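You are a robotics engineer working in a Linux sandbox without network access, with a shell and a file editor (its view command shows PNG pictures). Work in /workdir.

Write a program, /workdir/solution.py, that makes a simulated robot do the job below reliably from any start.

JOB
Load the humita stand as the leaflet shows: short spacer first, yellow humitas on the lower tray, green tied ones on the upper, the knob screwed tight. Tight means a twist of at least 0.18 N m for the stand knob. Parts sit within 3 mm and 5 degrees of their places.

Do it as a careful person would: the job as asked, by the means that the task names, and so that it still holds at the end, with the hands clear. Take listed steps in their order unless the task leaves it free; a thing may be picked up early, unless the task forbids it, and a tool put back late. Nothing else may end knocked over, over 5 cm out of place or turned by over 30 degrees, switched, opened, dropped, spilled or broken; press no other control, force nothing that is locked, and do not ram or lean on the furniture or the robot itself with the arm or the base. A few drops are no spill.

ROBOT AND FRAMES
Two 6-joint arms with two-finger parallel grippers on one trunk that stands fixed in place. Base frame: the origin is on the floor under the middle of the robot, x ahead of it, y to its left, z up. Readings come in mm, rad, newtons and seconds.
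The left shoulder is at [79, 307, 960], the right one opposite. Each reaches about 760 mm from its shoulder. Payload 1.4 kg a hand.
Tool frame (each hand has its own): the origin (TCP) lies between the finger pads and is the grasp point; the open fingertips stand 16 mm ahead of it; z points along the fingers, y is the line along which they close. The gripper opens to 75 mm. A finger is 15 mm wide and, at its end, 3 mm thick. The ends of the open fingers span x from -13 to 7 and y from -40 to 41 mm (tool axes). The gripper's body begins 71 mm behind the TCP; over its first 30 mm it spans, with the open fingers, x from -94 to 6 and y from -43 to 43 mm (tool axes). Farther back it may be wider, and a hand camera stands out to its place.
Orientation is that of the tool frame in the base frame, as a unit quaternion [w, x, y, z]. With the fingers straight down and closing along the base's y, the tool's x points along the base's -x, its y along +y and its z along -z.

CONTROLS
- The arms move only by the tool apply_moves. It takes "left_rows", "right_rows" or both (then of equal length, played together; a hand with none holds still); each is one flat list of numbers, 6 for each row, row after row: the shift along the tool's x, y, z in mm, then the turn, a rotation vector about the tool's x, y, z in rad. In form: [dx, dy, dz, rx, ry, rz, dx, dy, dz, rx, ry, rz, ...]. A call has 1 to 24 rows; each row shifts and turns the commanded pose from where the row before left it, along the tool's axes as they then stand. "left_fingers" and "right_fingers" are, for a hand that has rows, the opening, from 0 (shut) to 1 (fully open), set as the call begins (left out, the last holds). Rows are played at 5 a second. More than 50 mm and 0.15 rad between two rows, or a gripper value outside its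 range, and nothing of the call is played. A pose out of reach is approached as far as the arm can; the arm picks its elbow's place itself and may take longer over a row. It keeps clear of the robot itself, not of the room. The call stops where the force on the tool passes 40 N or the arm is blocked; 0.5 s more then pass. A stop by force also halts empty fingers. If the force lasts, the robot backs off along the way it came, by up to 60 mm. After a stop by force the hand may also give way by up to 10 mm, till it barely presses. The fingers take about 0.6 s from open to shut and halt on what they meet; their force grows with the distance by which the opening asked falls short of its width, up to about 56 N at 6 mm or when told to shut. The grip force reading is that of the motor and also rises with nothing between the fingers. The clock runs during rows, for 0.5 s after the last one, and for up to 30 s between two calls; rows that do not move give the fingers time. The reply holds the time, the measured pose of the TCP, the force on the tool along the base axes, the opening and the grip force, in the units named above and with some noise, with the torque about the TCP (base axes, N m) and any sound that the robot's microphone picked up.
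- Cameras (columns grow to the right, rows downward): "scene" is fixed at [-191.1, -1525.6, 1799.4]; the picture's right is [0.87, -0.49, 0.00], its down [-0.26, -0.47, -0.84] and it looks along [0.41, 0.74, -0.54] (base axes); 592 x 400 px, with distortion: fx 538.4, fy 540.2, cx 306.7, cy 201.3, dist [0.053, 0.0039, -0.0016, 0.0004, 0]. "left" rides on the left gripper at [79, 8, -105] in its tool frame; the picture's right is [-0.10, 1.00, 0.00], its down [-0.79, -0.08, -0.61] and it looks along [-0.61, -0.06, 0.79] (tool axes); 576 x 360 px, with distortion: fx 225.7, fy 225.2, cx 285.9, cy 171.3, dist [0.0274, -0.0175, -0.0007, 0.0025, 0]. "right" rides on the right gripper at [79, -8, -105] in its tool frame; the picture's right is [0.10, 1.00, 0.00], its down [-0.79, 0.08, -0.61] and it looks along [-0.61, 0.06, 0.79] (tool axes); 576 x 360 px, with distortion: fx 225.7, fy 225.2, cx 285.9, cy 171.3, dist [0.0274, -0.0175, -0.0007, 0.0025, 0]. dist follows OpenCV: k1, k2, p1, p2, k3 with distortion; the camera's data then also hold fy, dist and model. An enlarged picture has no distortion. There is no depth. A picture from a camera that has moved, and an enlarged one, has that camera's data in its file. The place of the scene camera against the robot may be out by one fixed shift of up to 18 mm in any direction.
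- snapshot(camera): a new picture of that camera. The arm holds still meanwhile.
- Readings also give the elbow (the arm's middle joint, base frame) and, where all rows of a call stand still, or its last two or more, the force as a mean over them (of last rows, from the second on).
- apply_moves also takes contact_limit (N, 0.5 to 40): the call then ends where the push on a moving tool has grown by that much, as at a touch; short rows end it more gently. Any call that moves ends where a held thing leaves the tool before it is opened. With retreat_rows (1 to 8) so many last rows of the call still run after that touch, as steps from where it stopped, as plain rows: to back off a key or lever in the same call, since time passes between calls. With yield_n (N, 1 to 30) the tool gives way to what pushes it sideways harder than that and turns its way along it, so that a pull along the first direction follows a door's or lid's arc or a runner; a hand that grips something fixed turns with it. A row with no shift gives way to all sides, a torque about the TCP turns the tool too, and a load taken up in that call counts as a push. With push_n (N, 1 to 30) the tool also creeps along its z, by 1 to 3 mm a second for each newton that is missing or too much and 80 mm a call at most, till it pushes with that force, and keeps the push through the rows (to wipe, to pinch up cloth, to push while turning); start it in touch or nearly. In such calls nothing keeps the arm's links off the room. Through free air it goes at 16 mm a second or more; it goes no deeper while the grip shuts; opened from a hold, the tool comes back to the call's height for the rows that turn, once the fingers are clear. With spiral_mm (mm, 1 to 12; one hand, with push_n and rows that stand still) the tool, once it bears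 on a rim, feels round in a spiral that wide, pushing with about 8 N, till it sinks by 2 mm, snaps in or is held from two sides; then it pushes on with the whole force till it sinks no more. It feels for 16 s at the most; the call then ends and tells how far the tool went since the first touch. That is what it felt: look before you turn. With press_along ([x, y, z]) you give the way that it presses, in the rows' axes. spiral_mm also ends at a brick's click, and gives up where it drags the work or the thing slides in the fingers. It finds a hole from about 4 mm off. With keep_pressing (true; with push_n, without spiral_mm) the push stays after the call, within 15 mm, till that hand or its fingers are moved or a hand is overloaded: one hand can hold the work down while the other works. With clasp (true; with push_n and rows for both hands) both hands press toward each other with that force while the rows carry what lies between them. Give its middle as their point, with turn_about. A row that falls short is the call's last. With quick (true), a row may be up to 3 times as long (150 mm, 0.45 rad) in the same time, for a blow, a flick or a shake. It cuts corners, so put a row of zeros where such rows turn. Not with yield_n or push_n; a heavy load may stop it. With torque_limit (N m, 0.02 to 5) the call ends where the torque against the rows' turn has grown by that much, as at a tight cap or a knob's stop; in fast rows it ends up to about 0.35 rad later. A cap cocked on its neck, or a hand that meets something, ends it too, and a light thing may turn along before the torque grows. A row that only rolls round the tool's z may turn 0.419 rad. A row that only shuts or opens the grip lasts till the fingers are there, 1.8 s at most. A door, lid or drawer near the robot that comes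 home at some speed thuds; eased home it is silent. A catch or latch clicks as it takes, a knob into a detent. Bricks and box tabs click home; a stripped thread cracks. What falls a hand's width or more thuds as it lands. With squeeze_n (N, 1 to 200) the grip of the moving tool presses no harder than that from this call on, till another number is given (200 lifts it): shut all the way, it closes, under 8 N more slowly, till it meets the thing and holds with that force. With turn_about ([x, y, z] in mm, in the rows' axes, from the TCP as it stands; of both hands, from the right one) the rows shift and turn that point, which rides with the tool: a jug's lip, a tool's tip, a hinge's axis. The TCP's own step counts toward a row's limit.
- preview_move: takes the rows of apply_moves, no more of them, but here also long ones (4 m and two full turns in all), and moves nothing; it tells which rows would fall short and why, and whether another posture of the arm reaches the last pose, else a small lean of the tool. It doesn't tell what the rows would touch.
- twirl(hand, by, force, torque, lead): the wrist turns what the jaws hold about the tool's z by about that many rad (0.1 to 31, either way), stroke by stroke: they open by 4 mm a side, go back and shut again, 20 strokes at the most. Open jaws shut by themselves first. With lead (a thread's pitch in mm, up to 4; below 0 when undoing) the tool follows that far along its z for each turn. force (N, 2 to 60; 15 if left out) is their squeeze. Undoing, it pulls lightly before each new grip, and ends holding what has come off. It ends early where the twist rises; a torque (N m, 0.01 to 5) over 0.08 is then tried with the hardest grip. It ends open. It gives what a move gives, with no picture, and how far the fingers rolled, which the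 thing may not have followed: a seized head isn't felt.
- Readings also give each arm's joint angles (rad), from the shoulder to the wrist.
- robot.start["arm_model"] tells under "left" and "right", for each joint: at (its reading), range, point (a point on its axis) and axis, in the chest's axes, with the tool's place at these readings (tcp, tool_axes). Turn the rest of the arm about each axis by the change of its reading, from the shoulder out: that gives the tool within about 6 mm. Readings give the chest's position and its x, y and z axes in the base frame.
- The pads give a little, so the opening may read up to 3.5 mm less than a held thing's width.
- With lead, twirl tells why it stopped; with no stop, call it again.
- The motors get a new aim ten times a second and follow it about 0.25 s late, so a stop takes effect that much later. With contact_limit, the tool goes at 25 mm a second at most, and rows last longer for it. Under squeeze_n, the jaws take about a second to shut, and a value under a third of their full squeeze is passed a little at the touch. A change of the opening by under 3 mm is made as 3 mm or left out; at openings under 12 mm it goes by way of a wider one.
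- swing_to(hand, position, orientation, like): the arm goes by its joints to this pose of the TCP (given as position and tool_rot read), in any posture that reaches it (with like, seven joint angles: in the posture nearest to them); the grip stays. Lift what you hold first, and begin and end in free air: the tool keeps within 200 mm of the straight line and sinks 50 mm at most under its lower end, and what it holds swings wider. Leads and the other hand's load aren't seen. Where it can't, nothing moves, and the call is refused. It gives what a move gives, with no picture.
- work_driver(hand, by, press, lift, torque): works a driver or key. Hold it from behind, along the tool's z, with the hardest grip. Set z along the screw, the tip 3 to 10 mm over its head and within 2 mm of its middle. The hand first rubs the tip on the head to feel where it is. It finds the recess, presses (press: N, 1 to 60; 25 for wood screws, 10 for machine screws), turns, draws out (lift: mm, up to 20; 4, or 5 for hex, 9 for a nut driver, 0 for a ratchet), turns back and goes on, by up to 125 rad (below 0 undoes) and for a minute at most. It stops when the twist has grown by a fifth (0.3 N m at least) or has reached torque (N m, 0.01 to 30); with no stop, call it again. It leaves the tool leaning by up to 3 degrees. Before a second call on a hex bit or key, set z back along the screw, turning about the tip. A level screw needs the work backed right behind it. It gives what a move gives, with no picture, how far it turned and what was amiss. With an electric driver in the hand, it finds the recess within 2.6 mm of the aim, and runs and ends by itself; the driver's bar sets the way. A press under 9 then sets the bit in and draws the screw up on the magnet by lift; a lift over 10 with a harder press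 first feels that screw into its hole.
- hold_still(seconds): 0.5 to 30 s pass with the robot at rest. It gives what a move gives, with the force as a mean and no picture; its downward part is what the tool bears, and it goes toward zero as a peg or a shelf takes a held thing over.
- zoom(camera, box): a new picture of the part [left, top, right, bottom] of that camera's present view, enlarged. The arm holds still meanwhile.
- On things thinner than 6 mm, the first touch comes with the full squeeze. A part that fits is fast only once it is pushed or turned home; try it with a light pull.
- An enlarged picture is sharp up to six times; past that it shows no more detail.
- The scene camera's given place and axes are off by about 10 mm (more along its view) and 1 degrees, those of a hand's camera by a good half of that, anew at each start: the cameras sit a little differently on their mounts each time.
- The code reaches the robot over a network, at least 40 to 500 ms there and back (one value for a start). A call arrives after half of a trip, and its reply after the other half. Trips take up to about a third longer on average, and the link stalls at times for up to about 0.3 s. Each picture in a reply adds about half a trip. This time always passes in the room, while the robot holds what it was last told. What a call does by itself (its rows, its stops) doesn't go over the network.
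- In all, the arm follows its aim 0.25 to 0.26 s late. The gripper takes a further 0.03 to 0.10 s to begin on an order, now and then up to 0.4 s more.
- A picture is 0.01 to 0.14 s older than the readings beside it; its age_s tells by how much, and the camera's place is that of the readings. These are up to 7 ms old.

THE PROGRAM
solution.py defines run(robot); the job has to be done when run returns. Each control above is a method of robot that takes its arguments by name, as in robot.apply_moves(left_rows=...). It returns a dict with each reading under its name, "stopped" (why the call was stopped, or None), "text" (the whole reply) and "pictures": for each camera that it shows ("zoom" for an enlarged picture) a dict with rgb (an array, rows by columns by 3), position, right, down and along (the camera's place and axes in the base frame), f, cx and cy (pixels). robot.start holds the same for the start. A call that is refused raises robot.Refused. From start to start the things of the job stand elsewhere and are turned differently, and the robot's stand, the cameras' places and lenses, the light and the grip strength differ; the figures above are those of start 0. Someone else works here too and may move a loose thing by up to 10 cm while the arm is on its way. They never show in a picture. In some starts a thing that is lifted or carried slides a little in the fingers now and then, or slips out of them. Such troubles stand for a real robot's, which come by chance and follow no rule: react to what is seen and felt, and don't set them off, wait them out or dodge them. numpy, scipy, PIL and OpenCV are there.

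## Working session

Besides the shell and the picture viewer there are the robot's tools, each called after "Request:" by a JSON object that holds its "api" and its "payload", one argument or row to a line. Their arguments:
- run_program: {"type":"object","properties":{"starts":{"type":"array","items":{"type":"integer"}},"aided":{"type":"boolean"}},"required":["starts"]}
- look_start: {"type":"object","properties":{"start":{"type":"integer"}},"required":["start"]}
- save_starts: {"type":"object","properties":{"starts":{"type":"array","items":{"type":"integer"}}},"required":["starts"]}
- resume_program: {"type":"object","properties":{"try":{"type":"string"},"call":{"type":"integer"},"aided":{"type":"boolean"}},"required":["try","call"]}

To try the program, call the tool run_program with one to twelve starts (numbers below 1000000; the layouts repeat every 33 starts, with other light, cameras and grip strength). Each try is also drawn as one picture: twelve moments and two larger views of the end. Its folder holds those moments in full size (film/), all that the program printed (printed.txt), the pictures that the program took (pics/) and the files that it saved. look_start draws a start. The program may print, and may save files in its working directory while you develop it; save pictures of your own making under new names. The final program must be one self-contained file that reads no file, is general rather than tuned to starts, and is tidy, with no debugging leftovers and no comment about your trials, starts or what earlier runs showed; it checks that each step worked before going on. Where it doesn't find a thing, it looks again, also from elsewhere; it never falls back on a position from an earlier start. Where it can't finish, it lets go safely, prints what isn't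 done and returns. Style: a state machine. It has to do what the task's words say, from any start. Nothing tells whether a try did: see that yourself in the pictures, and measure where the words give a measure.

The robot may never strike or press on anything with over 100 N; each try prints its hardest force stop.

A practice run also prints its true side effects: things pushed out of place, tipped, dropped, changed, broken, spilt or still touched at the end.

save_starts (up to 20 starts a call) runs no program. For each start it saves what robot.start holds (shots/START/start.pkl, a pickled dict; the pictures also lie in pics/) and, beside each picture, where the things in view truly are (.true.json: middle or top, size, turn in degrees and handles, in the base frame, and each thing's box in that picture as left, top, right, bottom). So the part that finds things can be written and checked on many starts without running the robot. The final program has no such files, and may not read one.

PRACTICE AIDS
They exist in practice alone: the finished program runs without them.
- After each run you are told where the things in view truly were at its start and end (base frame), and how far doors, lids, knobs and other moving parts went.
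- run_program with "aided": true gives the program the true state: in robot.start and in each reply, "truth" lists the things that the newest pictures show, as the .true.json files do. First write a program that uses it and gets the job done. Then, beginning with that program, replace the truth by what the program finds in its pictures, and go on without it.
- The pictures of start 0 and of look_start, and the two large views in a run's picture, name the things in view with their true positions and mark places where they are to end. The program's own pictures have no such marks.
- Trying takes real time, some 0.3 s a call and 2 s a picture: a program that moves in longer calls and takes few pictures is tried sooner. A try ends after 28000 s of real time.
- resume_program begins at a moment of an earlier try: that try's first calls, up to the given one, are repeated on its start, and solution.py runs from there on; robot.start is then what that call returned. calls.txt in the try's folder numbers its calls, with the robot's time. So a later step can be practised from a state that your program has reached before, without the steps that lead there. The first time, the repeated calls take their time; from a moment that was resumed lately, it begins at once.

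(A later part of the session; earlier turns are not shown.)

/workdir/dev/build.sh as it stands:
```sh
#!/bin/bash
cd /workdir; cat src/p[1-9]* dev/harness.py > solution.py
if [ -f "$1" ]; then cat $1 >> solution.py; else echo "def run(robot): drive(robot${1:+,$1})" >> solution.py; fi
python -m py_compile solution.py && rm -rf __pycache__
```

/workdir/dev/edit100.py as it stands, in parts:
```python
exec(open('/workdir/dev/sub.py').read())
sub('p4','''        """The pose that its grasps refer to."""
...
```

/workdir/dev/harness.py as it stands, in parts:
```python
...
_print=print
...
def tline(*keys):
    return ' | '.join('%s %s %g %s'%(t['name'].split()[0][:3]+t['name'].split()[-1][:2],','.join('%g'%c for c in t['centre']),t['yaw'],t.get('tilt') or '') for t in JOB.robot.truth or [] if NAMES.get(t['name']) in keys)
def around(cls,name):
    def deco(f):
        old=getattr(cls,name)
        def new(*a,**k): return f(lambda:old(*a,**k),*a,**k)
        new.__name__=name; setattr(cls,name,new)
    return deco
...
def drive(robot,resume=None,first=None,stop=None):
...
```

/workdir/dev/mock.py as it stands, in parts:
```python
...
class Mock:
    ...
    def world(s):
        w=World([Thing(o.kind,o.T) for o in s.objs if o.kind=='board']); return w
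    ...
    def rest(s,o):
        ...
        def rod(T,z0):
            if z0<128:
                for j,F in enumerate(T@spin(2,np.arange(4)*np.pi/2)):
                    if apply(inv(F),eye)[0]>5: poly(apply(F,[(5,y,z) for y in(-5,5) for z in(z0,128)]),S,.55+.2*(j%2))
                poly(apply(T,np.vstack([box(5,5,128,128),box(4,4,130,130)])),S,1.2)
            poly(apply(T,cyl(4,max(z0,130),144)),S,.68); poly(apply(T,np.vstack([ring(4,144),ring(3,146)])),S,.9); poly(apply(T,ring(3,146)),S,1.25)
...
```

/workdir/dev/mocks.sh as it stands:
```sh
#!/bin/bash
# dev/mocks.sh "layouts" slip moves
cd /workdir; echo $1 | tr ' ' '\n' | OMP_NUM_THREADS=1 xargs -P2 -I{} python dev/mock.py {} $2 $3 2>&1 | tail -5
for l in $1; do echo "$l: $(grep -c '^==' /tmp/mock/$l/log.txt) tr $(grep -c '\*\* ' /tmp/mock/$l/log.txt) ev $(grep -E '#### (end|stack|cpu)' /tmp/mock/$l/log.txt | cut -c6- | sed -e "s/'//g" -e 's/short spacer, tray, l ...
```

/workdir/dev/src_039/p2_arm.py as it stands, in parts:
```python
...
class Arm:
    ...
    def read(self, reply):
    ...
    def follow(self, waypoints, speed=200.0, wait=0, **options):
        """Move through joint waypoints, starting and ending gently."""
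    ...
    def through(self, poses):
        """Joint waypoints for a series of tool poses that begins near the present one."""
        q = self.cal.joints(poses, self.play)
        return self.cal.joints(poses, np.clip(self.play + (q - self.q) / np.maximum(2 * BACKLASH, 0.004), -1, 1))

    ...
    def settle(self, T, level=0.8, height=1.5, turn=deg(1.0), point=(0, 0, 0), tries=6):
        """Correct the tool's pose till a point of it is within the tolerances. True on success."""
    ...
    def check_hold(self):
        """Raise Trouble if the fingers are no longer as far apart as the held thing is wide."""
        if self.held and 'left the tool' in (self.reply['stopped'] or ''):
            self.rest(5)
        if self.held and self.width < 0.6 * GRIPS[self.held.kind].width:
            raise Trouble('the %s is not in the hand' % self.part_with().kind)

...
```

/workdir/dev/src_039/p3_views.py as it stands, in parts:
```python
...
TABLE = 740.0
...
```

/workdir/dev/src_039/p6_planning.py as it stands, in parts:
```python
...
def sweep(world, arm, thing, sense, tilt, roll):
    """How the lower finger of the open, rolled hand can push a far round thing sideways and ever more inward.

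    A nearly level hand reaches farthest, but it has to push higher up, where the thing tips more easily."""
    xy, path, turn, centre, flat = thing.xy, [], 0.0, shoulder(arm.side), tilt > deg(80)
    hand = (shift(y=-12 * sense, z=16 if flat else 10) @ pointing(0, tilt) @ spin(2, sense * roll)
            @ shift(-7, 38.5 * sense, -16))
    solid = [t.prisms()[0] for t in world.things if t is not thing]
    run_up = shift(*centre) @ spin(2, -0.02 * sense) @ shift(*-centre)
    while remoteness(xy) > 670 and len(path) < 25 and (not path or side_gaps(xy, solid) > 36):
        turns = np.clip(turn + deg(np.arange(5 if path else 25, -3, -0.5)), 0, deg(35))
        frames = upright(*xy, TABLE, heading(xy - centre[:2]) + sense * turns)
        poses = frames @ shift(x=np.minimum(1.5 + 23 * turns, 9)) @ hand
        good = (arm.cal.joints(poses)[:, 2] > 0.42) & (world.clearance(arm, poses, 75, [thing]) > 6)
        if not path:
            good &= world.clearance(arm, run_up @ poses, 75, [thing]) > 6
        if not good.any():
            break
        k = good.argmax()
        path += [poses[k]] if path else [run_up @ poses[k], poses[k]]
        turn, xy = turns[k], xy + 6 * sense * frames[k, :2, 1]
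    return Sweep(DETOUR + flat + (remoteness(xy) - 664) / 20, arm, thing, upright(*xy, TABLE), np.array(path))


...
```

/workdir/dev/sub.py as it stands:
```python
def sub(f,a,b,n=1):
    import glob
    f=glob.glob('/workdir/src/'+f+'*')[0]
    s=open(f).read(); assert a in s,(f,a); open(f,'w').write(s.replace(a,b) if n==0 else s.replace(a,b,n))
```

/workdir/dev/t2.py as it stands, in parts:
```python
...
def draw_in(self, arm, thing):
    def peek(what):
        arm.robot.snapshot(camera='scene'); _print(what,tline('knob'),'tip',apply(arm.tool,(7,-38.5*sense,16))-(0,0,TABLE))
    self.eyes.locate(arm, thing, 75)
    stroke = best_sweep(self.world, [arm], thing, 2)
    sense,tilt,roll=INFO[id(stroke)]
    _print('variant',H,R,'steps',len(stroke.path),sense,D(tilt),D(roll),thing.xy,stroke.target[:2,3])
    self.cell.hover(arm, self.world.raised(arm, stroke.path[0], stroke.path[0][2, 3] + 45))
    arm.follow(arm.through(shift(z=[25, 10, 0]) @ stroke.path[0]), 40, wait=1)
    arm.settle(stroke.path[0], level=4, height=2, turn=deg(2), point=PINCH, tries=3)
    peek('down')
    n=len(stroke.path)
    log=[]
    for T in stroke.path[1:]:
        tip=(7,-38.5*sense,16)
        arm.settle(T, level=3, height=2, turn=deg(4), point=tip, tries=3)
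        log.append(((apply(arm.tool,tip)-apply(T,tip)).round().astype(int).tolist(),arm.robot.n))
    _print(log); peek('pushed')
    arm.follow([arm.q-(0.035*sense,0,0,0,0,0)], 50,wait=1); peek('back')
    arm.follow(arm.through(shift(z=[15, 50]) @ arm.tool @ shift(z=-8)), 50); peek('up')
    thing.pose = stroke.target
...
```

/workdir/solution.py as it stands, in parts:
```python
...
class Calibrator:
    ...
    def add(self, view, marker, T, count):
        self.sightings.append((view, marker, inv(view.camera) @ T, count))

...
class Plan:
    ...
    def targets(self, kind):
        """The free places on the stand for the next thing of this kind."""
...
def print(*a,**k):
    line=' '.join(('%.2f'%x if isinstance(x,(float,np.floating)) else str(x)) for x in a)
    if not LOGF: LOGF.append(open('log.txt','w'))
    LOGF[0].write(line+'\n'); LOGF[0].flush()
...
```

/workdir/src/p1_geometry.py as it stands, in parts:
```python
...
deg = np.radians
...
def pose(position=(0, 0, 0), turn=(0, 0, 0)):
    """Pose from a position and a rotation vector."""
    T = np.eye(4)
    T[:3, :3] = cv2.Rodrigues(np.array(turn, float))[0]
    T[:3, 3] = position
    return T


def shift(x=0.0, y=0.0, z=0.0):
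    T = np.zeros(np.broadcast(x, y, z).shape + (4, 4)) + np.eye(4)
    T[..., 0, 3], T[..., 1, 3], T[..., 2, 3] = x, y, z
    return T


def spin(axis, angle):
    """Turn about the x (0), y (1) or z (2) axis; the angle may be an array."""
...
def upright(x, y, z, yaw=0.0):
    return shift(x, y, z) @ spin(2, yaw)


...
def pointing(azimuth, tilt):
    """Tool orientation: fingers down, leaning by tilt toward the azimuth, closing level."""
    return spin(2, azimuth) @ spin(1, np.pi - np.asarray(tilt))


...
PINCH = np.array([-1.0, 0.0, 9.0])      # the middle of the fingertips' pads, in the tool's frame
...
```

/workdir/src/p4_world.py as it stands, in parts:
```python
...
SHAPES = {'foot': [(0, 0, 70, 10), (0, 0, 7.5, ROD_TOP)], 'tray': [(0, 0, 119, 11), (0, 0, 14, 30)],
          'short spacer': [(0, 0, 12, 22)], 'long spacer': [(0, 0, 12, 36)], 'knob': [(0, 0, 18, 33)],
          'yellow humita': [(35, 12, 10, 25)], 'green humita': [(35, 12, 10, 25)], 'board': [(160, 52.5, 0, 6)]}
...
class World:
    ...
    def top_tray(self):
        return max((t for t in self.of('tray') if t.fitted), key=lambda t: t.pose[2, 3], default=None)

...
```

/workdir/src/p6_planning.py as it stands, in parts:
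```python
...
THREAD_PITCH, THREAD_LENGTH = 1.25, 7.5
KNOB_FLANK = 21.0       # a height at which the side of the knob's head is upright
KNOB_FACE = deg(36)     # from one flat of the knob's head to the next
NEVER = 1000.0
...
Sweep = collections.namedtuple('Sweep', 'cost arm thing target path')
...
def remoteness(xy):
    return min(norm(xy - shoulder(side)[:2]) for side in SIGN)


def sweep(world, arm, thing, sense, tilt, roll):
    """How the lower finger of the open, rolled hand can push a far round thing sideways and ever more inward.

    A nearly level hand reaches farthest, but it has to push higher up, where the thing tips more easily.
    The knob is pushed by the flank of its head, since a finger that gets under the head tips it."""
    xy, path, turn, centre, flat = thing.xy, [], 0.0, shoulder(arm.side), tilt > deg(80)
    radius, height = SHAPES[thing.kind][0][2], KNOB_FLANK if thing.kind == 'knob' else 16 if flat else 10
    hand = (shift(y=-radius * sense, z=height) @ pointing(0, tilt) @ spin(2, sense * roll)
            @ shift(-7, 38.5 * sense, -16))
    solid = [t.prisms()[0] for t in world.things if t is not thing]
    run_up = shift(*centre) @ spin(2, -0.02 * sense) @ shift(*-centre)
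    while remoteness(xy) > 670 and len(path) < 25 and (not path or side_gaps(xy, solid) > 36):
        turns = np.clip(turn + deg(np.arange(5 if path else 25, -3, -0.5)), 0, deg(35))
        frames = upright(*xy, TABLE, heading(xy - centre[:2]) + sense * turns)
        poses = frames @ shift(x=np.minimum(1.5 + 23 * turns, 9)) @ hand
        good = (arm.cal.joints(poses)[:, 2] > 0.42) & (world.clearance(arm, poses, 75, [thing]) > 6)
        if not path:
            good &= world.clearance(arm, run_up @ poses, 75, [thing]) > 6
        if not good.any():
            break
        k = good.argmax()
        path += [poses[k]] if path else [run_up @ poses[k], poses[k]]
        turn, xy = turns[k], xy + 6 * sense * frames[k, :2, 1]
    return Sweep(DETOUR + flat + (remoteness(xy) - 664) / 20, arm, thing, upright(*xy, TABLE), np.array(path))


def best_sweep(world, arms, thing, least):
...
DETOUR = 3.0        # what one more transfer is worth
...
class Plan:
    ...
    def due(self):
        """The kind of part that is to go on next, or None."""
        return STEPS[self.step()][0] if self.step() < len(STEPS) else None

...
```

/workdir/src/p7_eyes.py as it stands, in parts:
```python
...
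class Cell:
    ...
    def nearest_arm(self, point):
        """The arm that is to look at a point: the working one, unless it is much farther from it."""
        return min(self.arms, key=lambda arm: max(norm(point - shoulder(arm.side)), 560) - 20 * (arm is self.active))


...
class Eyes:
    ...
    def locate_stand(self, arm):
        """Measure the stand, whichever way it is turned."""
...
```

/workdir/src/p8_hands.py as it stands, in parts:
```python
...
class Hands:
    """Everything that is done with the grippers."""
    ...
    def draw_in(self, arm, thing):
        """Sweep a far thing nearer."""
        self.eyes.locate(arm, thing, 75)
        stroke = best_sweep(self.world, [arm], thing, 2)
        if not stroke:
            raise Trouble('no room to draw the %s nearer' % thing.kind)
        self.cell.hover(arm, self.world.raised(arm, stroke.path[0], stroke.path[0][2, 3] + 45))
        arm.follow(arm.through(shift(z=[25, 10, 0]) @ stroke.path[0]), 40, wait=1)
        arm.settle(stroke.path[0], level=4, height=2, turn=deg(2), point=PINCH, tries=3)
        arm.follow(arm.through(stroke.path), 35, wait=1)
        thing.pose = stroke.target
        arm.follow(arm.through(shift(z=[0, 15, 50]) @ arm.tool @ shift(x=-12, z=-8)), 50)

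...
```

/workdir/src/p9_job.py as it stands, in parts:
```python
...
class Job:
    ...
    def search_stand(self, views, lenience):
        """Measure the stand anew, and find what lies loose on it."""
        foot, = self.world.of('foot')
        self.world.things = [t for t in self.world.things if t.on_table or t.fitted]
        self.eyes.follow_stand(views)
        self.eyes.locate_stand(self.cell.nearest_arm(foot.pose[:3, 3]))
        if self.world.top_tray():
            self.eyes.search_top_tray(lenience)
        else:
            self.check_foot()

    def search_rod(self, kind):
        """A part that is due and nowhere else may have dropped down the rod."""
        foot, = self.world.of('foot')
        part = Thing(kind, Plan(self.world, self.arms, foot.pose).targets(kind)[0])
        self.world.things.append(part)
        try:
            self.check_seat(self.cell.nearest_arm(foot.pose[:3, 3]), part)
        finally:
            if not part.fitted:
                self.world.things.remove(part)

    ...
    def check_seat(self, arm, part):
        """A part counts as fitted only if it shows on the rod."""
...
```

Request:
{"api": "resume_program", "payload": {
  "try": "042_start169",
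  "call": 103,
  "aided": true
}}

```text
start 169: the program ran to its end; ended at 179 s after 27 calls; force stops 0; side effects: none; picture: runs/044_start169/film.png
truly, at the start (base frame, mm): steamer stand foot middle [641.0, -61.0, 813.0], turned 178.0 degrees; short spacer middle [689.0, 75.0, 751.0], turned 138.0 degrees; steamer tray middle [676.0, 265.0, 755.0], turned -93.0 degrees; cheese humita middle [420.0, 235.0, 758.0], turned 178.0 degrees; cheese humita middle [481.0, -24.0, 756.0], turned 89.0 degrees; cheese humita middle [422.0, 147.0, 758.0], turned 23.0 degrees; cheese humita middle [422.0, 312.0, 758.0], turned -178.0 degrees; long spacer middle [532.0, -87.0, 758.0], turned 96.0 degrees; steamer tray middle [673.0, -352.0, 755.0], turned -94.0 degrees; sweet humita middle [429.0, -156.0, 758.0], turned -166.0 degrees; sweet humita middle [454.0, -255.0, 758.0], turned -8.0 degrees; sweet humita middle [449.0, -333.0, 758.0], turned -2.0 degrees; sweet humita middle [453.0, -419.0, 758.0], turned 75.0 degrees; stand knob middle [766.0, 86.0, 756.0], turned 44.0 degrees; sweet humita board middle [451.0, -294.0, 743.0], turned -94.0 degrees; cheese humita board middle [463.0, 176.0, 743.0], turned -87.0 degrees
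truly, at the end (base frame, mm): steamer stand foot middle [655.0, -134.0, 813.0], turned 176.0 degrees; short spacer middle [689.0, 75.0, 751.0], turned 138.0 degrees; steamer tray middle [676.0, 265.0, 755.0], turned -92.0 degrees; cheese humita middle [420.0, 235.0, 758.0], turned 178.0 degrees; cheese humita middle [481.0, -24.0, 756.0], turned 89.0 degrees; cheese humita middle [422.0, 147.0, 758.0], turned 23.0 degrees; cheese humita middle [422.0, 312.0, 758.0], turned -178.0 degrees; long spacer middle [532.0, -87.0, 758.0], turned 96.0 degrees; steamer tray middle [673.0, -352.0, 755.0], turned -94.0 degrees; sweet humita middle [429.0, -156.0, 758.0], turned -166.0 degrees; sweet humita middle [454.0, -255.0, 758.0], turned -8.0 degrees; sweet humita middle [449.0, -333.0, 758.0], turned -2.0 degrees; sweet humita middle [453.0, -419.0, 758.0], turned 75.0 degrees; stand knob middle [753.0, 50.0, 756.0], turned 49.0 degrees; leaflet middle [951.0, -25.0, 873.0], turned -82.0 degrees; cheese humita board middle [463.0, 176.0, 743.0], turned -87.0 degrees
variant 9 12 steps 9 -1 76.0 70.0 [778.4  81.7] [760.8  37. ]
down stakn 766,86,756 44  tip [791.8 109.2  14.8]
[([0, 1, 0], 114), ([1, 1, 1], 116), ([1, 1, 1], 117), ([0, 0, 1], 118), ([2, 2, 1], 119), ([1, 1, 1], 120), ([1, -3, 1], 123), ([2, 0, 1], 125)]
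pushed stakn 754,51,756 49  tip [772.6  52.7  10.2]
back stakn 753,50,756 49  tip [772.4  58.8  10. ]
up stakn 753,50,756 49  tip [766.4  65.1  58.3]
```

```bash
cd /workdir; cat runs/044_start169/log.txt | cut -c1-220; tail -14 runs/044_start169/calls.txt | cut -c1-200; cat runs/043_start169/log.txt | cut -c1-220
```

```text
#### call 103 t=0 real 0 cpu 1 draw_in
== sweep knob left [770.6  85.5] to [702.5 -40.6] 25
  meas 105 [ 7.8 -3.8 -0.1] [-0.  -0.2 -0. ] 0.75
  unsettled 111 [-1.7 -0.1  5.8] [-1.6 -5.5  0.1] q [-0.18, 1.65, 0.55, -0.47, 0.12, -1.18] lag [  8.1  51.5   0.9  67.7 -30.3  21.8]
  unsettled 123 [ 1.1 -2.9  1.2] [-1.1 -5.5  0.6] q [-0.26, 1.65, 0.55, -0.47, 0.12, -1.16] lag [ -6.5  41.6   1.7  35.3 -17.4  17.6]
#### call 130 t=179 real 59 cpu 1 survey
#### end call 130 t=179 real 59 done False troubles 0
117 165.7 s apply_moves
118 166.7 s apply_moves
119 167.7 s apply_moves
120 168.7 s apply_moves
121 169.6 s apply_moves
122 170.6 s apply_moves
123 171.8 s apply_moves
124 172.8 s apply_moves
125 173.7 s apply_moves
126 173.8 s snapshot
127 175.6 s apply_moves
128 175.7 s snapshot
129 178.7 s apply_moves
130 178.7 s snapshot
#### call 103 t=0 real 0 cpu 1 draw_in
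== sweep knob left [770.6  85.5] to [702.5 -40.6] 25
  meas 105 [ 7.3 -3.5 -0.1] [-0.1 -0.1 -0. ] 0.78
  anchor moved 107 [ 1.5 -0.4  0.5] dt 0.80
#### call 121 t=183 real 60 cpu 1 survey
#### end call 121 t=183 real 60 done False troubles 0
```

```bash
cd /workdir; cat > dev/edit101.py <<'EOF'
exec(open('/workdir/dev/sub.py').read())
sub('p6','''KNOB_FLANK = 21.0       # a height at which the side of the knob's head is upright
''','')
sub('p6','''where the thing tips more easily.
    The knob is pushed by the flank of its head, since a finger that gets under the head tips it."""''','''where the thing tips more easily.
    The path begins and ends a little way off the thing, so that the finger is clear of it as it sinks and rises."""''')
sub('p6','''    radius, height = SHAPES[thing.kind][0][2], KNOB_FLANK if thing.kind == 'knob' else 16 if flat else 10
    hand = (shift(y=-radius * sense, z=height) @ pointing(0, tilt) @ spin(2, sense * roll)
''','''    hand = (shift(y=-12 * sense, z=16 if flat else 10) @ pointing(0, tilt) @ spin(2, sense * roll)
''')
sub('p6','''    return Sweep(DETOUR + flat + (remoteness(xy) - 664) / 20, arm, thing, upright(*xy, TABLE), np.array(path))
''','''    return Sweep(DETOUR + flat + (remoteness(xy) - 664) / 20, arm, thing, upright(*xy, TABLE),
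                 path + [run_up @ T for T in path[-1:]])
''')
sub('p8','''        arm.settle(stroke.path[0], level=4, height=2, turn=deg(2), point=PINCH, tries=3)
        arm.follow(arm.through(stroke.path), 35, wait=1)
        thing.pose = stroke.target
        arm.follow(arm.through(shift(z=[0, 15, 50]) @ arm.tool @ shift(x=-12, z=-8)), 50)
''','''        for T in stroke.path:
            arm.settle(T, level=3, height=2, turn=deg(3), point=PINCH, tries=3)
        thing.pose = stroke.target
        arm.follow(arm.through(shift(z=[15, 50]) @ arm.tool @ shift(z=-8)), 50)
''')
sub('p8','''"""Sweep a far thing nearer."""''','''"""Sweep a far thing nearer, in small steps, since the stretched arm would not keep its height otherwise."""''')
EOF
python dev/edit101.py
cat > dev/t3.py <<'EOF'
@around(Hands,'draw_in')
def _(go,s,arm,t):
    _print('  before',tline('knob')); go(); arm.robot.snapshot(camera='scene'); _print('  after',arm.robot.n,tline('knob','tray'))
def run(robot):
    drive(robot,resume='042_start169/ck_0103.pkl',stop=lambda job,state:state==job.choose and job.transfers>2)
EOF
dev/build.sh dev/t3.py; (dev/mocks.sh "4 7" 0.03 0.01 > /tmp/m1.txt 2>&1 &)
```

```text
(no output)
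```

Request:
{"api": "resume_program", "payload": {
  "try": "042_start169",
  "call": 103,
  "aided": true
}}

```text
start 169: the program ran to its end; ended at 291 s after 87 calls; force stops 0; side effects: none; picture: runs/045_start169/film.png
truly, at the start (base frame, mm): steamer stand foot middle [641.0, -61.0, 813.0], turned 178.0 degrees; short spacer middle [689.0, 75.0, 751.0], turned 138.0 degrees; steamer tray middle [676.0, 265.0, 755.0], turned -93.0 degrees; cheese humita middle [420.0, 235.0, 758.0], turned 178.0 degrees; cheese humita middle [481.0, -24.0, 756.0], turned 89.0 degrees; cheese humita middle [422.0, 147.0, 758.0], turned 23.0 degrees; cheese humita middle [422.0, 312.0, 758.0], turned -178.0 degrees; long spacer middle [532.0, -87.0, 758.0], turned 96.0 degrees; steamer tray middle [673.0, -352.0, 755.0], turned -94.0 degrees; sweet humita middle [429.0, -156.0, 758.0], turned -166.0 degrees; sweet humita middle [454.0, -255.0, 758.0], turned -8.0 degrees; sweet humita middle [449.0, -333.0, 758.0], turned -2.0 degrees; sweet humita middle [453.0, -419.0, 758.0], turned 75.0 degrees; stand knob middle [766.0, 86.0, 756.0], turned 44.0 degrees; sweet humita board middle [451.0, -294.0, 743.0], turned -94.0 degrees; cheese humita board middle [463.0, 176.0, 743.0], turned -87.0 degrees
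truly, at the end (base frame, mm): steamer stand foot middle [655.0, -134.0, 813.0], turned 176.0 degrees; short spacer middle [689.0, 75.0, 751.0], turned 138.0 degrees; steamer tray middle [675.0, 265.0, 755.0], turned -91.0 degrees; cheese humita middle [420.0, 235.0, 758.0], turned 178.0 degrees; cheese humita middle [465.0, -540.0, 752.0], turned -29.0 degrees; cheese humita middle [422.0, 147.0, 758.0], turned 23.0 degrees; cheese humita middle [422.0, 312.0, 758.0], turned -178.0 degrees; long spacer middle [532.0, -87.0, 758.0], turned 96.0 degrees; steamer tray middle [673.0, -352.0, 755.0], turned -94.0 degrees; sweet humita middle [542.0, -480.0, 752.0], turned 150.0 degrees; sweet humita middle [454.0, -255.0, 758.0], turned -8.0 degrees; sweet humita middle [449.0, -333.0, 758.0], turned -2.0 degrees; sweet humita middle [453.0, -419.0, 758.0], turned 75.0 degrees; stand knob middle [753.0, 47.0, 756.0], turned 48.0 degrees; sweet humita board middle [451.0, -294.0, 743.0], turned -94.0 degrees; cheese humita board middle [463.0, 176.0, 743.0], turned -87.0 degrees
  before 
  after 127 stetr 675,265,755 -91  | stetr 673,-352,755 -94  | stakn 753,47,756 48
```

```bash
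cd /workdir; cat /tmp/m1.txt; cat src/p[1-9]* > solution.py; python -m py_compile solution.py && rm -rf __pycache__; awk 'length>120{print FILENAME": "FNR": "length}' solution.py; python -m pyflakes solution.py 2>&1 | head; python - <<'EOF'
import re,ast
s=open('/workdir/solution.py').read()
t=ast.parse(s)
names=set()
for n in ast.walk(t):
    if isinstance(n,(ast.FunctionDef,ast.ClassDef)): names.add(n.name)
for n in t.body:
    if isinstance(n,ast.Assign):
        for x in ast.walk(n.targets[0]):
            if isinstance(x,ast.Name): names.add(x.id)
print([n for n in names if len(re.findall(r'\b'+n+r'\b',s))<2])
EOF
cp solution.py dev/final_046.py; rm -rf dev/src_046; cp -r src dev/src_046
```

```text
4: 21 tr 2 ev end call 855 t=1621 real 124 done True troubles 1 stack [ALL] [y36 1.1, y36 0.7, y36 0.9, y36 0.3, g102 0.3, g102 0.8, g102 0.6, g102 0.5] knob [24] cpu 122 rss 300
 1 the green humita is not in the hand
7: 10 tr 7 ev end call 1218 t=2060 real 120 done False troubles 15 stack [short spacer] [] knob [-2131] cpu 119 rss 296
 1 Not done: tray, yellow humita, long spacer, tray, green humita, knob, ; 13 the foot is not where it was; 1 the green humita is not in the hand; 1 the tray is not in the hand
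python3.13: No module named pyflakes
[]
```

```bash
cd /workdir; grep -n "\*\* \|==\|Trouble\|things" /tmp/mock/7/log.txt | cut -c1-300 | sed -n 1,40p; grep -n "\*\*" dev/mock.py | cut -c1-260
```

```text
4:  things bo(457,-236) bo(457,265) tr(691,318) tr(666,-400) fo(707,66) ye(440,407) ye(448,262) ye(461,148) ye(567,128) gr(455,-227) gr(453,-94) gr(446,-435) gr(644,-83) kn(566,30) lo(707,-211) sh(458,21) missing [] spot None
6:== aside green humita right tilt 15 cost 0.5 from [453.2 -93.7 745.9] to [ 575. -195.  740.] yaw -165
14:== aside short spacer left tilt 40 cost 0.3 from [458.2  20.8 739.9] to [ 530. -105.  740.] yaw -15
22:== aside yellow humita left tilt 10 cost 0.7 from [461.4 147.8 745.9] to [440. 510. 740.] yaw 30
30:== aside knob left tilt 30 cost 0.4 from [566.4  29.9 739.9] to [545. 225. 740.] yaw 30
38:== aside yellow humita left tilt 30 cost 1.5 from [567.  128.  740.1] to [545. 480. 740.] yaw -150
46:== aside green humita right tilt 45 cost 1.3 from [644.2 -83.  740.1] to [ 470. -330.  746.] yaw 180
51:  ** slip green humita [ 490.3 -313.9  746. ]
54:Trouble: the green humita is not in the hand
57:  things bo(457,-236) bo(457,265) tr(691,318) tr(666,-400) fo(707,66) ye(439,510) ye(440,407) ye(448,262) ye(545,479) gr(455,-227) gr(446,-435) gr(494,-313) gr(575,-195) kn(545,225) lo(707,-211) sh(530,-105) missing [] spot [442.   8.]
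59:== foot left tilt 60 cost 0.3 from [707.1  65.7 739.9] to [442.   8. 740.] yaw 1
68:== foot right tilt 40 cost 0.1 from [452.    4.1 740. ] to [442.   8. 740.] yaw 1
76:== short spacer right tilt 40 cost 0.0 from [ 529.8 -104.6  739.9] to [443.    7.7 754. ] yaw 17
92:  things bo(457,-236) bo(457,265) fo*(444,7) sh*(445,6) tr(691,318) tr(666,-400) ye(440,510) ye(440,407) ye(448,262) ye(545,479) gr(455,-227) gr(446,-435) gr(494,-313) gr(575,-195) kn(545,225) lo(707,-211) missing [] spot [443.    7.7]
94:  ** moved tray [21.  14.7  0. ]
96:== tray right tilt 40 cost 0.0 from [ 666.1 -400.1  739.9] to [442.9   7.7 776. ] yaw 2
105:  ** slip tray [451.7   8.9 740. ]
108:Trouble: the tray is not in the hand
111:  ** moved long spacer [-52.9  46.9   0. ]
114:  things bo(457,-236) bo(457,265) fo*(443,8) sh*(444,7) tr(691,318) tr(691,-387) ye(440,510) ye(440,407) ye(448,262) ye(545,479) gr(455,-227) gr(446,-435) gr(494,-313) gr(575,-195) kn(545,225) lo(707,-211) missing [] spot [443.7   7. ]
117:  things bo(457,-236) bo(457,265) fo*(443,8) sh*(444,7) tr(691,318) tr(691,-387) ye(440,510) ye(440,407) ye(448,262) ye(545,479) gr(455,-227) gr(446,-435) gr(494,-313) gr(575,-195) kn(545,225) lo(707,-211) missing [] spot [443.7   7. ]
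118:Trouble: the foot is not where it was
123:  things bo(457,-236) bo(457,265) fo*(443,8) sh*(444,7) tr(691,318) tr(691,-387) ye(440,510) ye(440,407) ye(448,262) ye(545,479) gr(455,-227) gr(446,-435) gr(494,-313) gr(575,-195) kn(545,225) lo(707,-211) missing [] spot [443.7   7. ]
126:  things bo(457,-236) bo(457,265) fo*(443,8) sh*(444,7) tr(691,318) tr(691,-387) ye(440,510) ye(440,407) ye(448,262) ye(545,479) gr(455,-227) gr(446,-435) gr(494,-313) gr(575,-195) kn(545,225) lo(707,-211) missing [] spot [443.7   7. ]
127:Trouble: the foot is not where it was
132:  things bo(457,-236) bo(457,265) fo*(443,8) sh*(444,7) tr(691,318) tr(691,-387) ye(440,510) ye(440,407) ye(448,262) ye(545,479) gr(455,-227) gr(446,-435) gr(494,-313) gr(575,-195) kn(545,225) lo(707,-211) missing [] spot [443.7   7. ]
135:  things bo(457,-236) bo(457,265) fo*(443,8) sh*(444,7) tr(691,318) tr(691,-387) ye(440,510) ye(440,407) ye(448,262) ye(545,479) gr(455,-227) gr(446,-435) gr(494,-313) gr(575,-195) kn(545,225) lo(707,-211) missing [] spot [443.7   7. ]
136:Trouble: the foot is not where it was
139:  ** moved green humita [ 8.1 -3.5  0. ]
142:  things bo(457,-236) bo(457,265) fo*(443,8) sh*(444,7) tr(691,318) tr(691,-387) ye(440,510) ye(440,407) ye(448,262) ye(545,479) gr(455,-227) gr(446,-435) gr(494,-313) gr(575,-195) kn(545,225) lo(707,-211) missing [] spot [443.7   7. ]
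145:  things bo(457,-236) bo(457,265) fo*(443,8) sh*(444,7) tr(691,318) tr(691,-387) ye(440,510) ye(440,407) ye(448,262) ye(545,479) gr(455,-227) gr(446,-435) gr(494,-313) gr(575,-195) kn(545,225) lo(707,-211) missing [] spot [443.7   7. ]
146:Trouble: the foot is not where it was
149:  ** moved green humita [23.2 -3.2  0. ]
152:  things bo(457,-236) bo(457,265) fo*(443,8) sh*(444,7) tr(691,318) tr(691,-387) ye(440,510) ye(440,407) ye(448,262) ye(545,479) gr(455,-227) gr(446,-435) gr(494,-313) gr(575,-195) kn(545,225) lo(707,-211) missing [] spot [443.7   7. ]
155:  things bo(457,-236) bo(457,265) fo*(443,8) sh*(444,7) tr(691,318) tr(691,-387) ye(440,510) ye(440,407) ye(448,262) ye(545,479) gr(455,-227) gr(446,-435) gr(494,-313) gr(575,-195) kn(545,225) lo(707,-211) missing [] spot [443.7   7. ]
156:Trouble: the foot is not where it was
161:  things bo(457,-236) bo(457,265) fo*(443,8) sh*(444,7) tr(691,318) tr(691,-387) ye(440,510) ye(440,407) ye(448,262) ye(545,479) gr(455,-227) gr(446,-435) gr(494,-313) gr(575,-195) kn(545,225) lo(707,-211) missing [] spot [443.7   7. ]
164:  things bo(457,-236) bo(457,265) fo*(443,8) sh*(444,7) tr(691,318) tr(691,-387) ye(440,510) ye(440,407) ye(448,262) ye(545,479) gr(455,-227) gr(446,-435) gr(494,-313) gr(575,-195) kn(545,225) lo(707,-211) missing [] spot [443.7   7. ]
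165:Trouble: the foot is not where it was
170:  things bo(457,-236) bo(457,265) fo*(443,8) sh*(444,7) tr(691,318) tr(691,-387) ye(440,510) ye(440,407) ye(448,262) ye(545,479) gr(455,-227) gr(446,-435) gr(494,-313) gr(575,-195) kn(545,225) lo(707,-211) missing [] spot [443.7   7. ]
79:                    s.held[k]=None; s.width[k]=0.0; o.T=shift(*s.rng.normal(size=2)*6)@T@spin(2,s.rng.normal()*.2); s.rest(o); s.fallen(o); print('  ** slip',o.kind,o.T[:3,3])
98:    def apply_moves(s,left_rows=None,right_rows=None,left_fingers=None,right_fingers=None,**opt):
111:                    s.place(o,T); o is s.foot or s.rest(o); print('  ** moved',o.kind,d); break
```

```bash
cd /workdir; cat > dev/edit102.py <<'EOF'
exec(open('/workdir/dev/sub.py').read())
sub('p9','''        self.eyes.locate_stand(self.cell.nearest_arm(foot.pose[:3, 3]))
        if self.world.top_tray():
''','''        try:
            self.eyes.locate_stand(self.cell.nearest_arm(foot.pose[:3, 3]))
        except Unseen:
            if self.plan.due() != 'tray' or not self.search_rod('tray'):
                raise
        if self.world.top_tray():
''')
sub('p9','''        """A part that is due and nowhere else may have dropped down the rod."""''','''        """Whether a part that is due has dropped down the rod; if so, it counts as fitted."""''')
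sub('p9','''            self.check_seat(self.cell.nearest_arm(foot.pose[:3, 3]), part)
        finally:''','''            return self.check_seat(self.cell.nearest_arm(foot.pose[:3, 3]), part)
        finally:''')
EOF
python dev/edit102.py; sed -n 40,97p dev/mock.py | cut -c1-240; grep -n "mock_extra" dev/mock.py
```

```text
            o.T=upright(*xy,trays[-1].T[2,3]+TRAY_FLOOR,yaw); o.on=trays[-1]
        else:
            o.T=upright(*xy,s.world().support(o.kind,T)[0] if o.kind!='foot' else TABLE,yaw)
    def tool(s,k): return s.cal[k].tool(s.q[k],s.play[k])
    def reply(s,stopped=None):
        r=dict(clock=s.clock,stopped=stopped,text='',pictures={})
        for k,q in s.q.items():
            g=SIGN[k]; r[k+'_joint angles']=np.round([-g*q[0],q[1],0,q[2],q[3],np.pi/2-g*q[4],-g*q[5]],3); r[k+'_position']=forward(k,q)[:3,3].round(1)
            r[k+'_contact_force']=np.zeros(3); r[k+'_moment']=np.array([0,0,s.mz]); r[k+'_gripper_width']=s.width[k]; r[k+'_finger_force']=0.0
        return r
    def place(s,o,T):
        m=T@inv(o.T)
        for p in s.objs:
            if p.on is o: s.place(p,m@p.T)
        o.T=T
    def step(s,k):
        arm=next(a for a in JOB.arms if a.side==k); q0=s.q[k]; eq=inverse(k,s.cmd[k]); eq[2]=max(eq[2],.3); q=q0
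        if s.held[k] and s.held[k].kind=='knob' and s.held[k].turned>0 and not arm.push.any() and getattr(s,'pushed',0): s.pushed-=1; s.clock+=.2; return
        if arm.push.any(): s.pushed=3
        for _ in range(3): e=eq-arm.sag(q); f=arm.friction(q)*s.rng.uniform(.9,1.02,6); q=np.clip(q0,e-f,e+f)
        s.q[k]=np.clip(q,Q_MIN-.2,Q_MAX+.05); s.play[k]=play_after(s.play[k],[q0,s.q[k]]); s.clock+=.2; o=s.held[k]; s.mz=.1
        if not o and s.width[k]>70:
            T=s.tool(k); E=np.vstack([apply(T,np.c_[np.full(80,7.),np.full(80,y),np.linspace(16,-62,80)]) for y in (-37.5,37.5)])
            for p in s.objs:
                if p.kind in SPACERS+('knob',) and p.on is None and (E[:,2]<p.T[2,3]+33).any():
                    d=p.T[:2,3]-E[E[:,2]<p.T[2,3]+33,:2]; d=d[norm(d,axis=1).argmin()]; R=min(12,SHAPES[p.kind][0][2])
                    if norm(d)<R: p.T=shift(*d*(R/norm(d)-1))@p.T
        if o:
            T=s.tool(k)@o.rel
            if o.kind=='foot':
                if arm.push.any(): s.place(o,upright(*T[:2,3],TABLE,yaw_of(T)))
                else: s.q[k]=q0
            elif o.kind=='tray' and getattr(o,'sq',0): s.place(o,upright(*o.T[:3,3],yaw_of(T)))
            elif o.kind=='knob' and norm(T[:2,3]-s.foot.T[:2,3])<6 and (T[2,3]<TABLE+141 or o.turned>2):
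                o.turned=max(0,o.turned-wrap(yaw_of(T)-yaw_of(o.T))); o.T=upright(*s.foot.T[:2,3],TABLE+max(132,139.4-o.turned/6.283*1.25),yaw_of(T))
                s.mz=.1+max(0,np.degrees(o.turned)-7.4/1.25*360)*.011
            else:
                moved=norm(T[:3,3]-o.T[:3,3]); o.T=T
                if T[2,3]>TABLE+15 and s.rng.random()<s.slip*moved/400:
                    s.held[k]=None; s.width[k]=0.0; o.T=shift(*s.rng.normal(size=2)*6)@T@spin(2,s.rng.normal()*.2); s.rest(o); s.fallen(o); print('  ** slip',o.kind,o.T[:3,3])
                    return 'the held thing left the tool'
    def fallen(s,o): pass
    def fingers(s,k,v):
        o=s.held[k]
        if o and v*75>GRIPS[o.kind].width:
            s.held[k]=None
            if getattr(o,'sq',0): o.sq=0
            elif o.kind!='foot': s.rest(o)
        elif o: return
        T=s.tool(k); s.width[k]=v*75
        for o in sorted(s.objs,key=lambda o:o.kind=='foot') if v==0 else ():
            if o.kind=='board': continue
            p=apply(inv(o.T)@T,PINCH); h=SHAPES[o.kind][-1][3]
            if o.kind=='tray' and o.on is s.foot and norm(p[:2])<10 and 0<p[2]<h+3: o.sq=1; o.rel=inv(T)@o.T; s.held[k]=o; s.width[k]=26.6; break
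            if (abs(p[0])<40 and abs(p[1])<14 if o.kind in HUMITAS else norm(p[:2])<10) and 0<p[2]<h+3 and (o.kind=='foot')==(p[2]>80) and (o.on is not s.foot or o.kind=='knob'):
                if o.on is not s.foot and o.kind!='foot': o.T=shift(*-T[:2,1]*apply(inv(T),apply(o.T,(0,0,p[2])))[1])@o.T
                if o.kind in HUMITAS: o.T=o.T@spin(2,wrap(heading(T[:3,1])-yaw_of(o.T),np.pi/2))
                o.rel=inv(T)@o.T; o.on=None; s.held[k]=o; s.width[k]=GRIPS[o.kind].width-.5; break
168:if os.path.exists('/workdir/dev/mock_extra.py'): exec(open('/workdir/dev/mock_extra.py').read())
```

```bash
cd /workdir; sed -n 1,12p dev/mock.py | cut -c1-200; sed -n 160,175p dev/mock.py | cut -c1-200; cat > dev/mock_extra.py <<'EOF'
_ft0=Hands.pass_shoulder; CNT=[0]
def _ps(s,arm,seat):
    if arm.held.kind=='tray':
        CNT[0]+=1
        if CNT[0]==(1 if int(sys.argv[1])==7 else 2):
            m=arm.robot.r; o=m.held[arm.side]; m.held[arm.side]=None; m.width[arm.side]=0.0; m.rest(o); print('  ** dropped down the rod',o.T[:3,3]); arm.rest(1); arm.check_hold()
    return _ft0(s,arm,seat)
Hands.pass_shoulder=_ps
EOF
dev/mocks.sh "7 30" 0 0; rm dev/mock_extra.py; for l in 7 30; do grep -n "\*\* " -A14 /tmp/mock/$l/log.txt | cut -c1-260; done
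```

```text
"""Offline stand-in: python dev/mock.py LAYOUT [slip rate] [moves] -> /tmp/mock/LAYOUT/log.txt"""
import sys,os,json,glob
_ARGS=sys.argv[1:]
os.makedirs('/tmp/mock/'+_ARGS[0],exist_ok=True); os.chdir('/tmp/mock/'+_ARGS[0]); os.system('rm -f *')
for _f in sorted(glob.glob('/workdir/src/p*.py'))+['/workdir/dev/harness.py']: exec(compile(open(_f).read(),_f,'exec'))
COL={'table':(92,138,133),'board':(222,160,100),'yellow humita':(222,186,84),'green humita':(140,150,62),'steel':(172,166,154),'knob':(44,44,46),'floor':(190,170,140)}
def box(l,w,z0,z1): return np.c_[tuple(grid((-l,l),(-w,w),(z0,z1)))].astype(float)
def cyl(r,z0,z1,n=40): return np.vstack([ring(r,z0,n),ring(r,z1,n)])
class Obj:
    def __init__(s,kind,T): s.kind,s.T,s.on,s.hand,s.turned=kind,T,None,None,0.0
class Mock:
    class Refused(Exception): pass
        for g in(1,-1): poly(apply(s.tool(k),finger_points(s.width[k],g)),(48,50,52))
        return np.clip(cv2.GaussianBlur(im,(0,0),.7)+s.rng.normal(size=im.shape).astype('f4')*2,0,255).astype('u1')
    def verdict(s):
        out=[]
        for o in s.objs:
            if o.kind in HUMITAS and o.on:
                X=min((inv(o.on.T@P)@o.T for P in POCKETS),key=lambda X:norm(X[:2,3])); out.append('%s%.0f %.1f'%(o.kind[0],o.on.T[2,3]-TABLE,norm(X[:2,3])))
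        print('#### stack',[o.kind for o in s.stack()],out,'knob',[round(np.degrees(o.turned)-7.4/1.25*360) for o in s.objs if o.kind=='knob'])
if os.path.exists('/workdir/dev/mock_extra.py'): exec(open('/workdir/dev/mock_extra.py').read())
LIMIT=1e9; Pk.dump=lambda *a:None
M=Mock(int(_ARGS[0]),*map(float,(_ARGS[1:]+['0','0'])[:2])); drive(M); M.verdict()
import resource; print('#### cpu %.0f rss %d'%(time.process_time(),resource.getrusage(0).ru_maxrss//1024))
7: 22 tr 1 ev end call 831 t=1561 real 97 done True troubles 1 stack [ALL] [y36 0.1, y36 0.6, y36 0.5, y36 0.7, g102 0.1, g102 0.1, g102 0.2, g102 0.4] knob [22] cpu 96 rss 300
 1 the tray is not in the hand
30: 20 tr 1 ev end call 790 t=1500 real 95 done True troubles 1 stack [ALL] [y36 0.2, y36 0.5, y36 0.9, y36 0.7, g102 0.7, g102 0.8, g102 0.5, g102 0.4] knob [24] cpu 94 rss 302
 1 the tray is not in the hand
97:  ** dropped down the rod [440.    6.7 776. ]
98-Trouble: the tray is not in the hand
99-#### call 333 t=599 real 66 cpu 66 recover
100-#### call 335 t=602 real 66 cpu 66 survey
101-  meas 362 NONE 0.00
102-  meas 364 NONE 0.00
103-  tray 366 [-0.1 -0.3  0.1] [-0.  -0.   1.9] 176 z 36.1 tilt 0.0
104-  tray 368 [-0.1  0.1 -0.1] [0. 0. 0.] 190 z 36.1 tilt 0.0
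105-  tray 370 [ 0. -0. -0.] [ 0. -0.  0.] 186 z 36.0 tilt 0.0
106-  tray 372 [0.1 0.1 0.1] [-0.  0.  0.] 191 z 36.1 tilt 0.0
107-  things bo(457,-236) bo(457,265) fo*(442,7) sh*(444,7) tr*(442,7) tr(691,318) ye(440,510) ye(440,407) ye(448,262) ye(545,479) gr(456,-227) gr(471,-330) gr(446,-435) gr(575,-195) kn(545,225) lo(707,-211) missing [] spot [443.1   6.8]
108-#### call 372 t=662 real 72 cpu 71 choose
109-== yellow humita left tilt 30 cost 0.2 from [439.5 509.6 740. ] to [516.6  12.2 779.4] yaw -86
110-  meas 374 [0.2 0.  0.2] [-0.  -0.1 -0. ] 1.00
111-  meas 377 [ 0.2 -0.1  0.1] [-0.  -0.1 -0. ] 1.00
178:  ** dropped down the rod [ 567.4 -139.2  842. ]
179-Trouble: the tray is not in the hand
180-#### call 472 t=851 real 77 cpu 76 recover
181-#### call 474 t=854 real 77 cpu 76 survey
182-  tray 501 NONE 0 z 36.0 tilt 0.0
183-  tray 503 NONE 0 z 36.0 tilt 0.0
184-  tray 505 NONE 0 z 36.0 tilt 0.0
185-  tray 507 [-0.1  0.1 -0. ] [ 0.  -0.   3.2] 185 z 102.0 tilt 0.0
186-  tray 509 [ 0.1  0.1 -0. ] [-0. -0.  0.] 191 z 102.0 tilt 0.0
187-  tray 511 [-0. -0.  0.] [ 0. -0. -0.] 193 z 102.0 tilt 0.0
188-  tray 513 [-0.1 -0.1  0. ] [-0.  0.  0.] 191 z 102.0 tilt 0.0
189-  things bo(464,148) bo(469,-363) fo*(569,-136) sh*(569,-136) tr*(569,-136) ye*(637,-167) ye*(502,-104) ye*(601,-69) ye*(537,-204) lo*(569,-136) tr*(569,-136) gr(440,-645) gr(437,-537) gr(470,-324) gr(470,-420) kn(470,15) missing [] spot [ 569.1 -136.2]
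190-#### call 513 t=916 real 81 cpu 81 choose
191-== green humita right tilt 50 cost 1.2 from [ 470.1 -323.8  745.9] to [ 638.2 -164.2  845.3] yaw -112
192-  meas 515 [0.6 0.  0. ] [-0.   0.1 -0.1] 1.00
```

```bash
cd /workdir; cat src/p[1-9]* > solution.py; python -m py_compile solution.py && rm -rf __pycache__; awk 'length>120{print FILENAME": "FNR": "length}' solution.py; grep -c "" solution.py; grep -n "open(\|pickle\|truth" solution.py; cp solution.py dev/final_046.py; rm -rf dev/src_046; cp -r src dev/src_046
```

```text
2867
```

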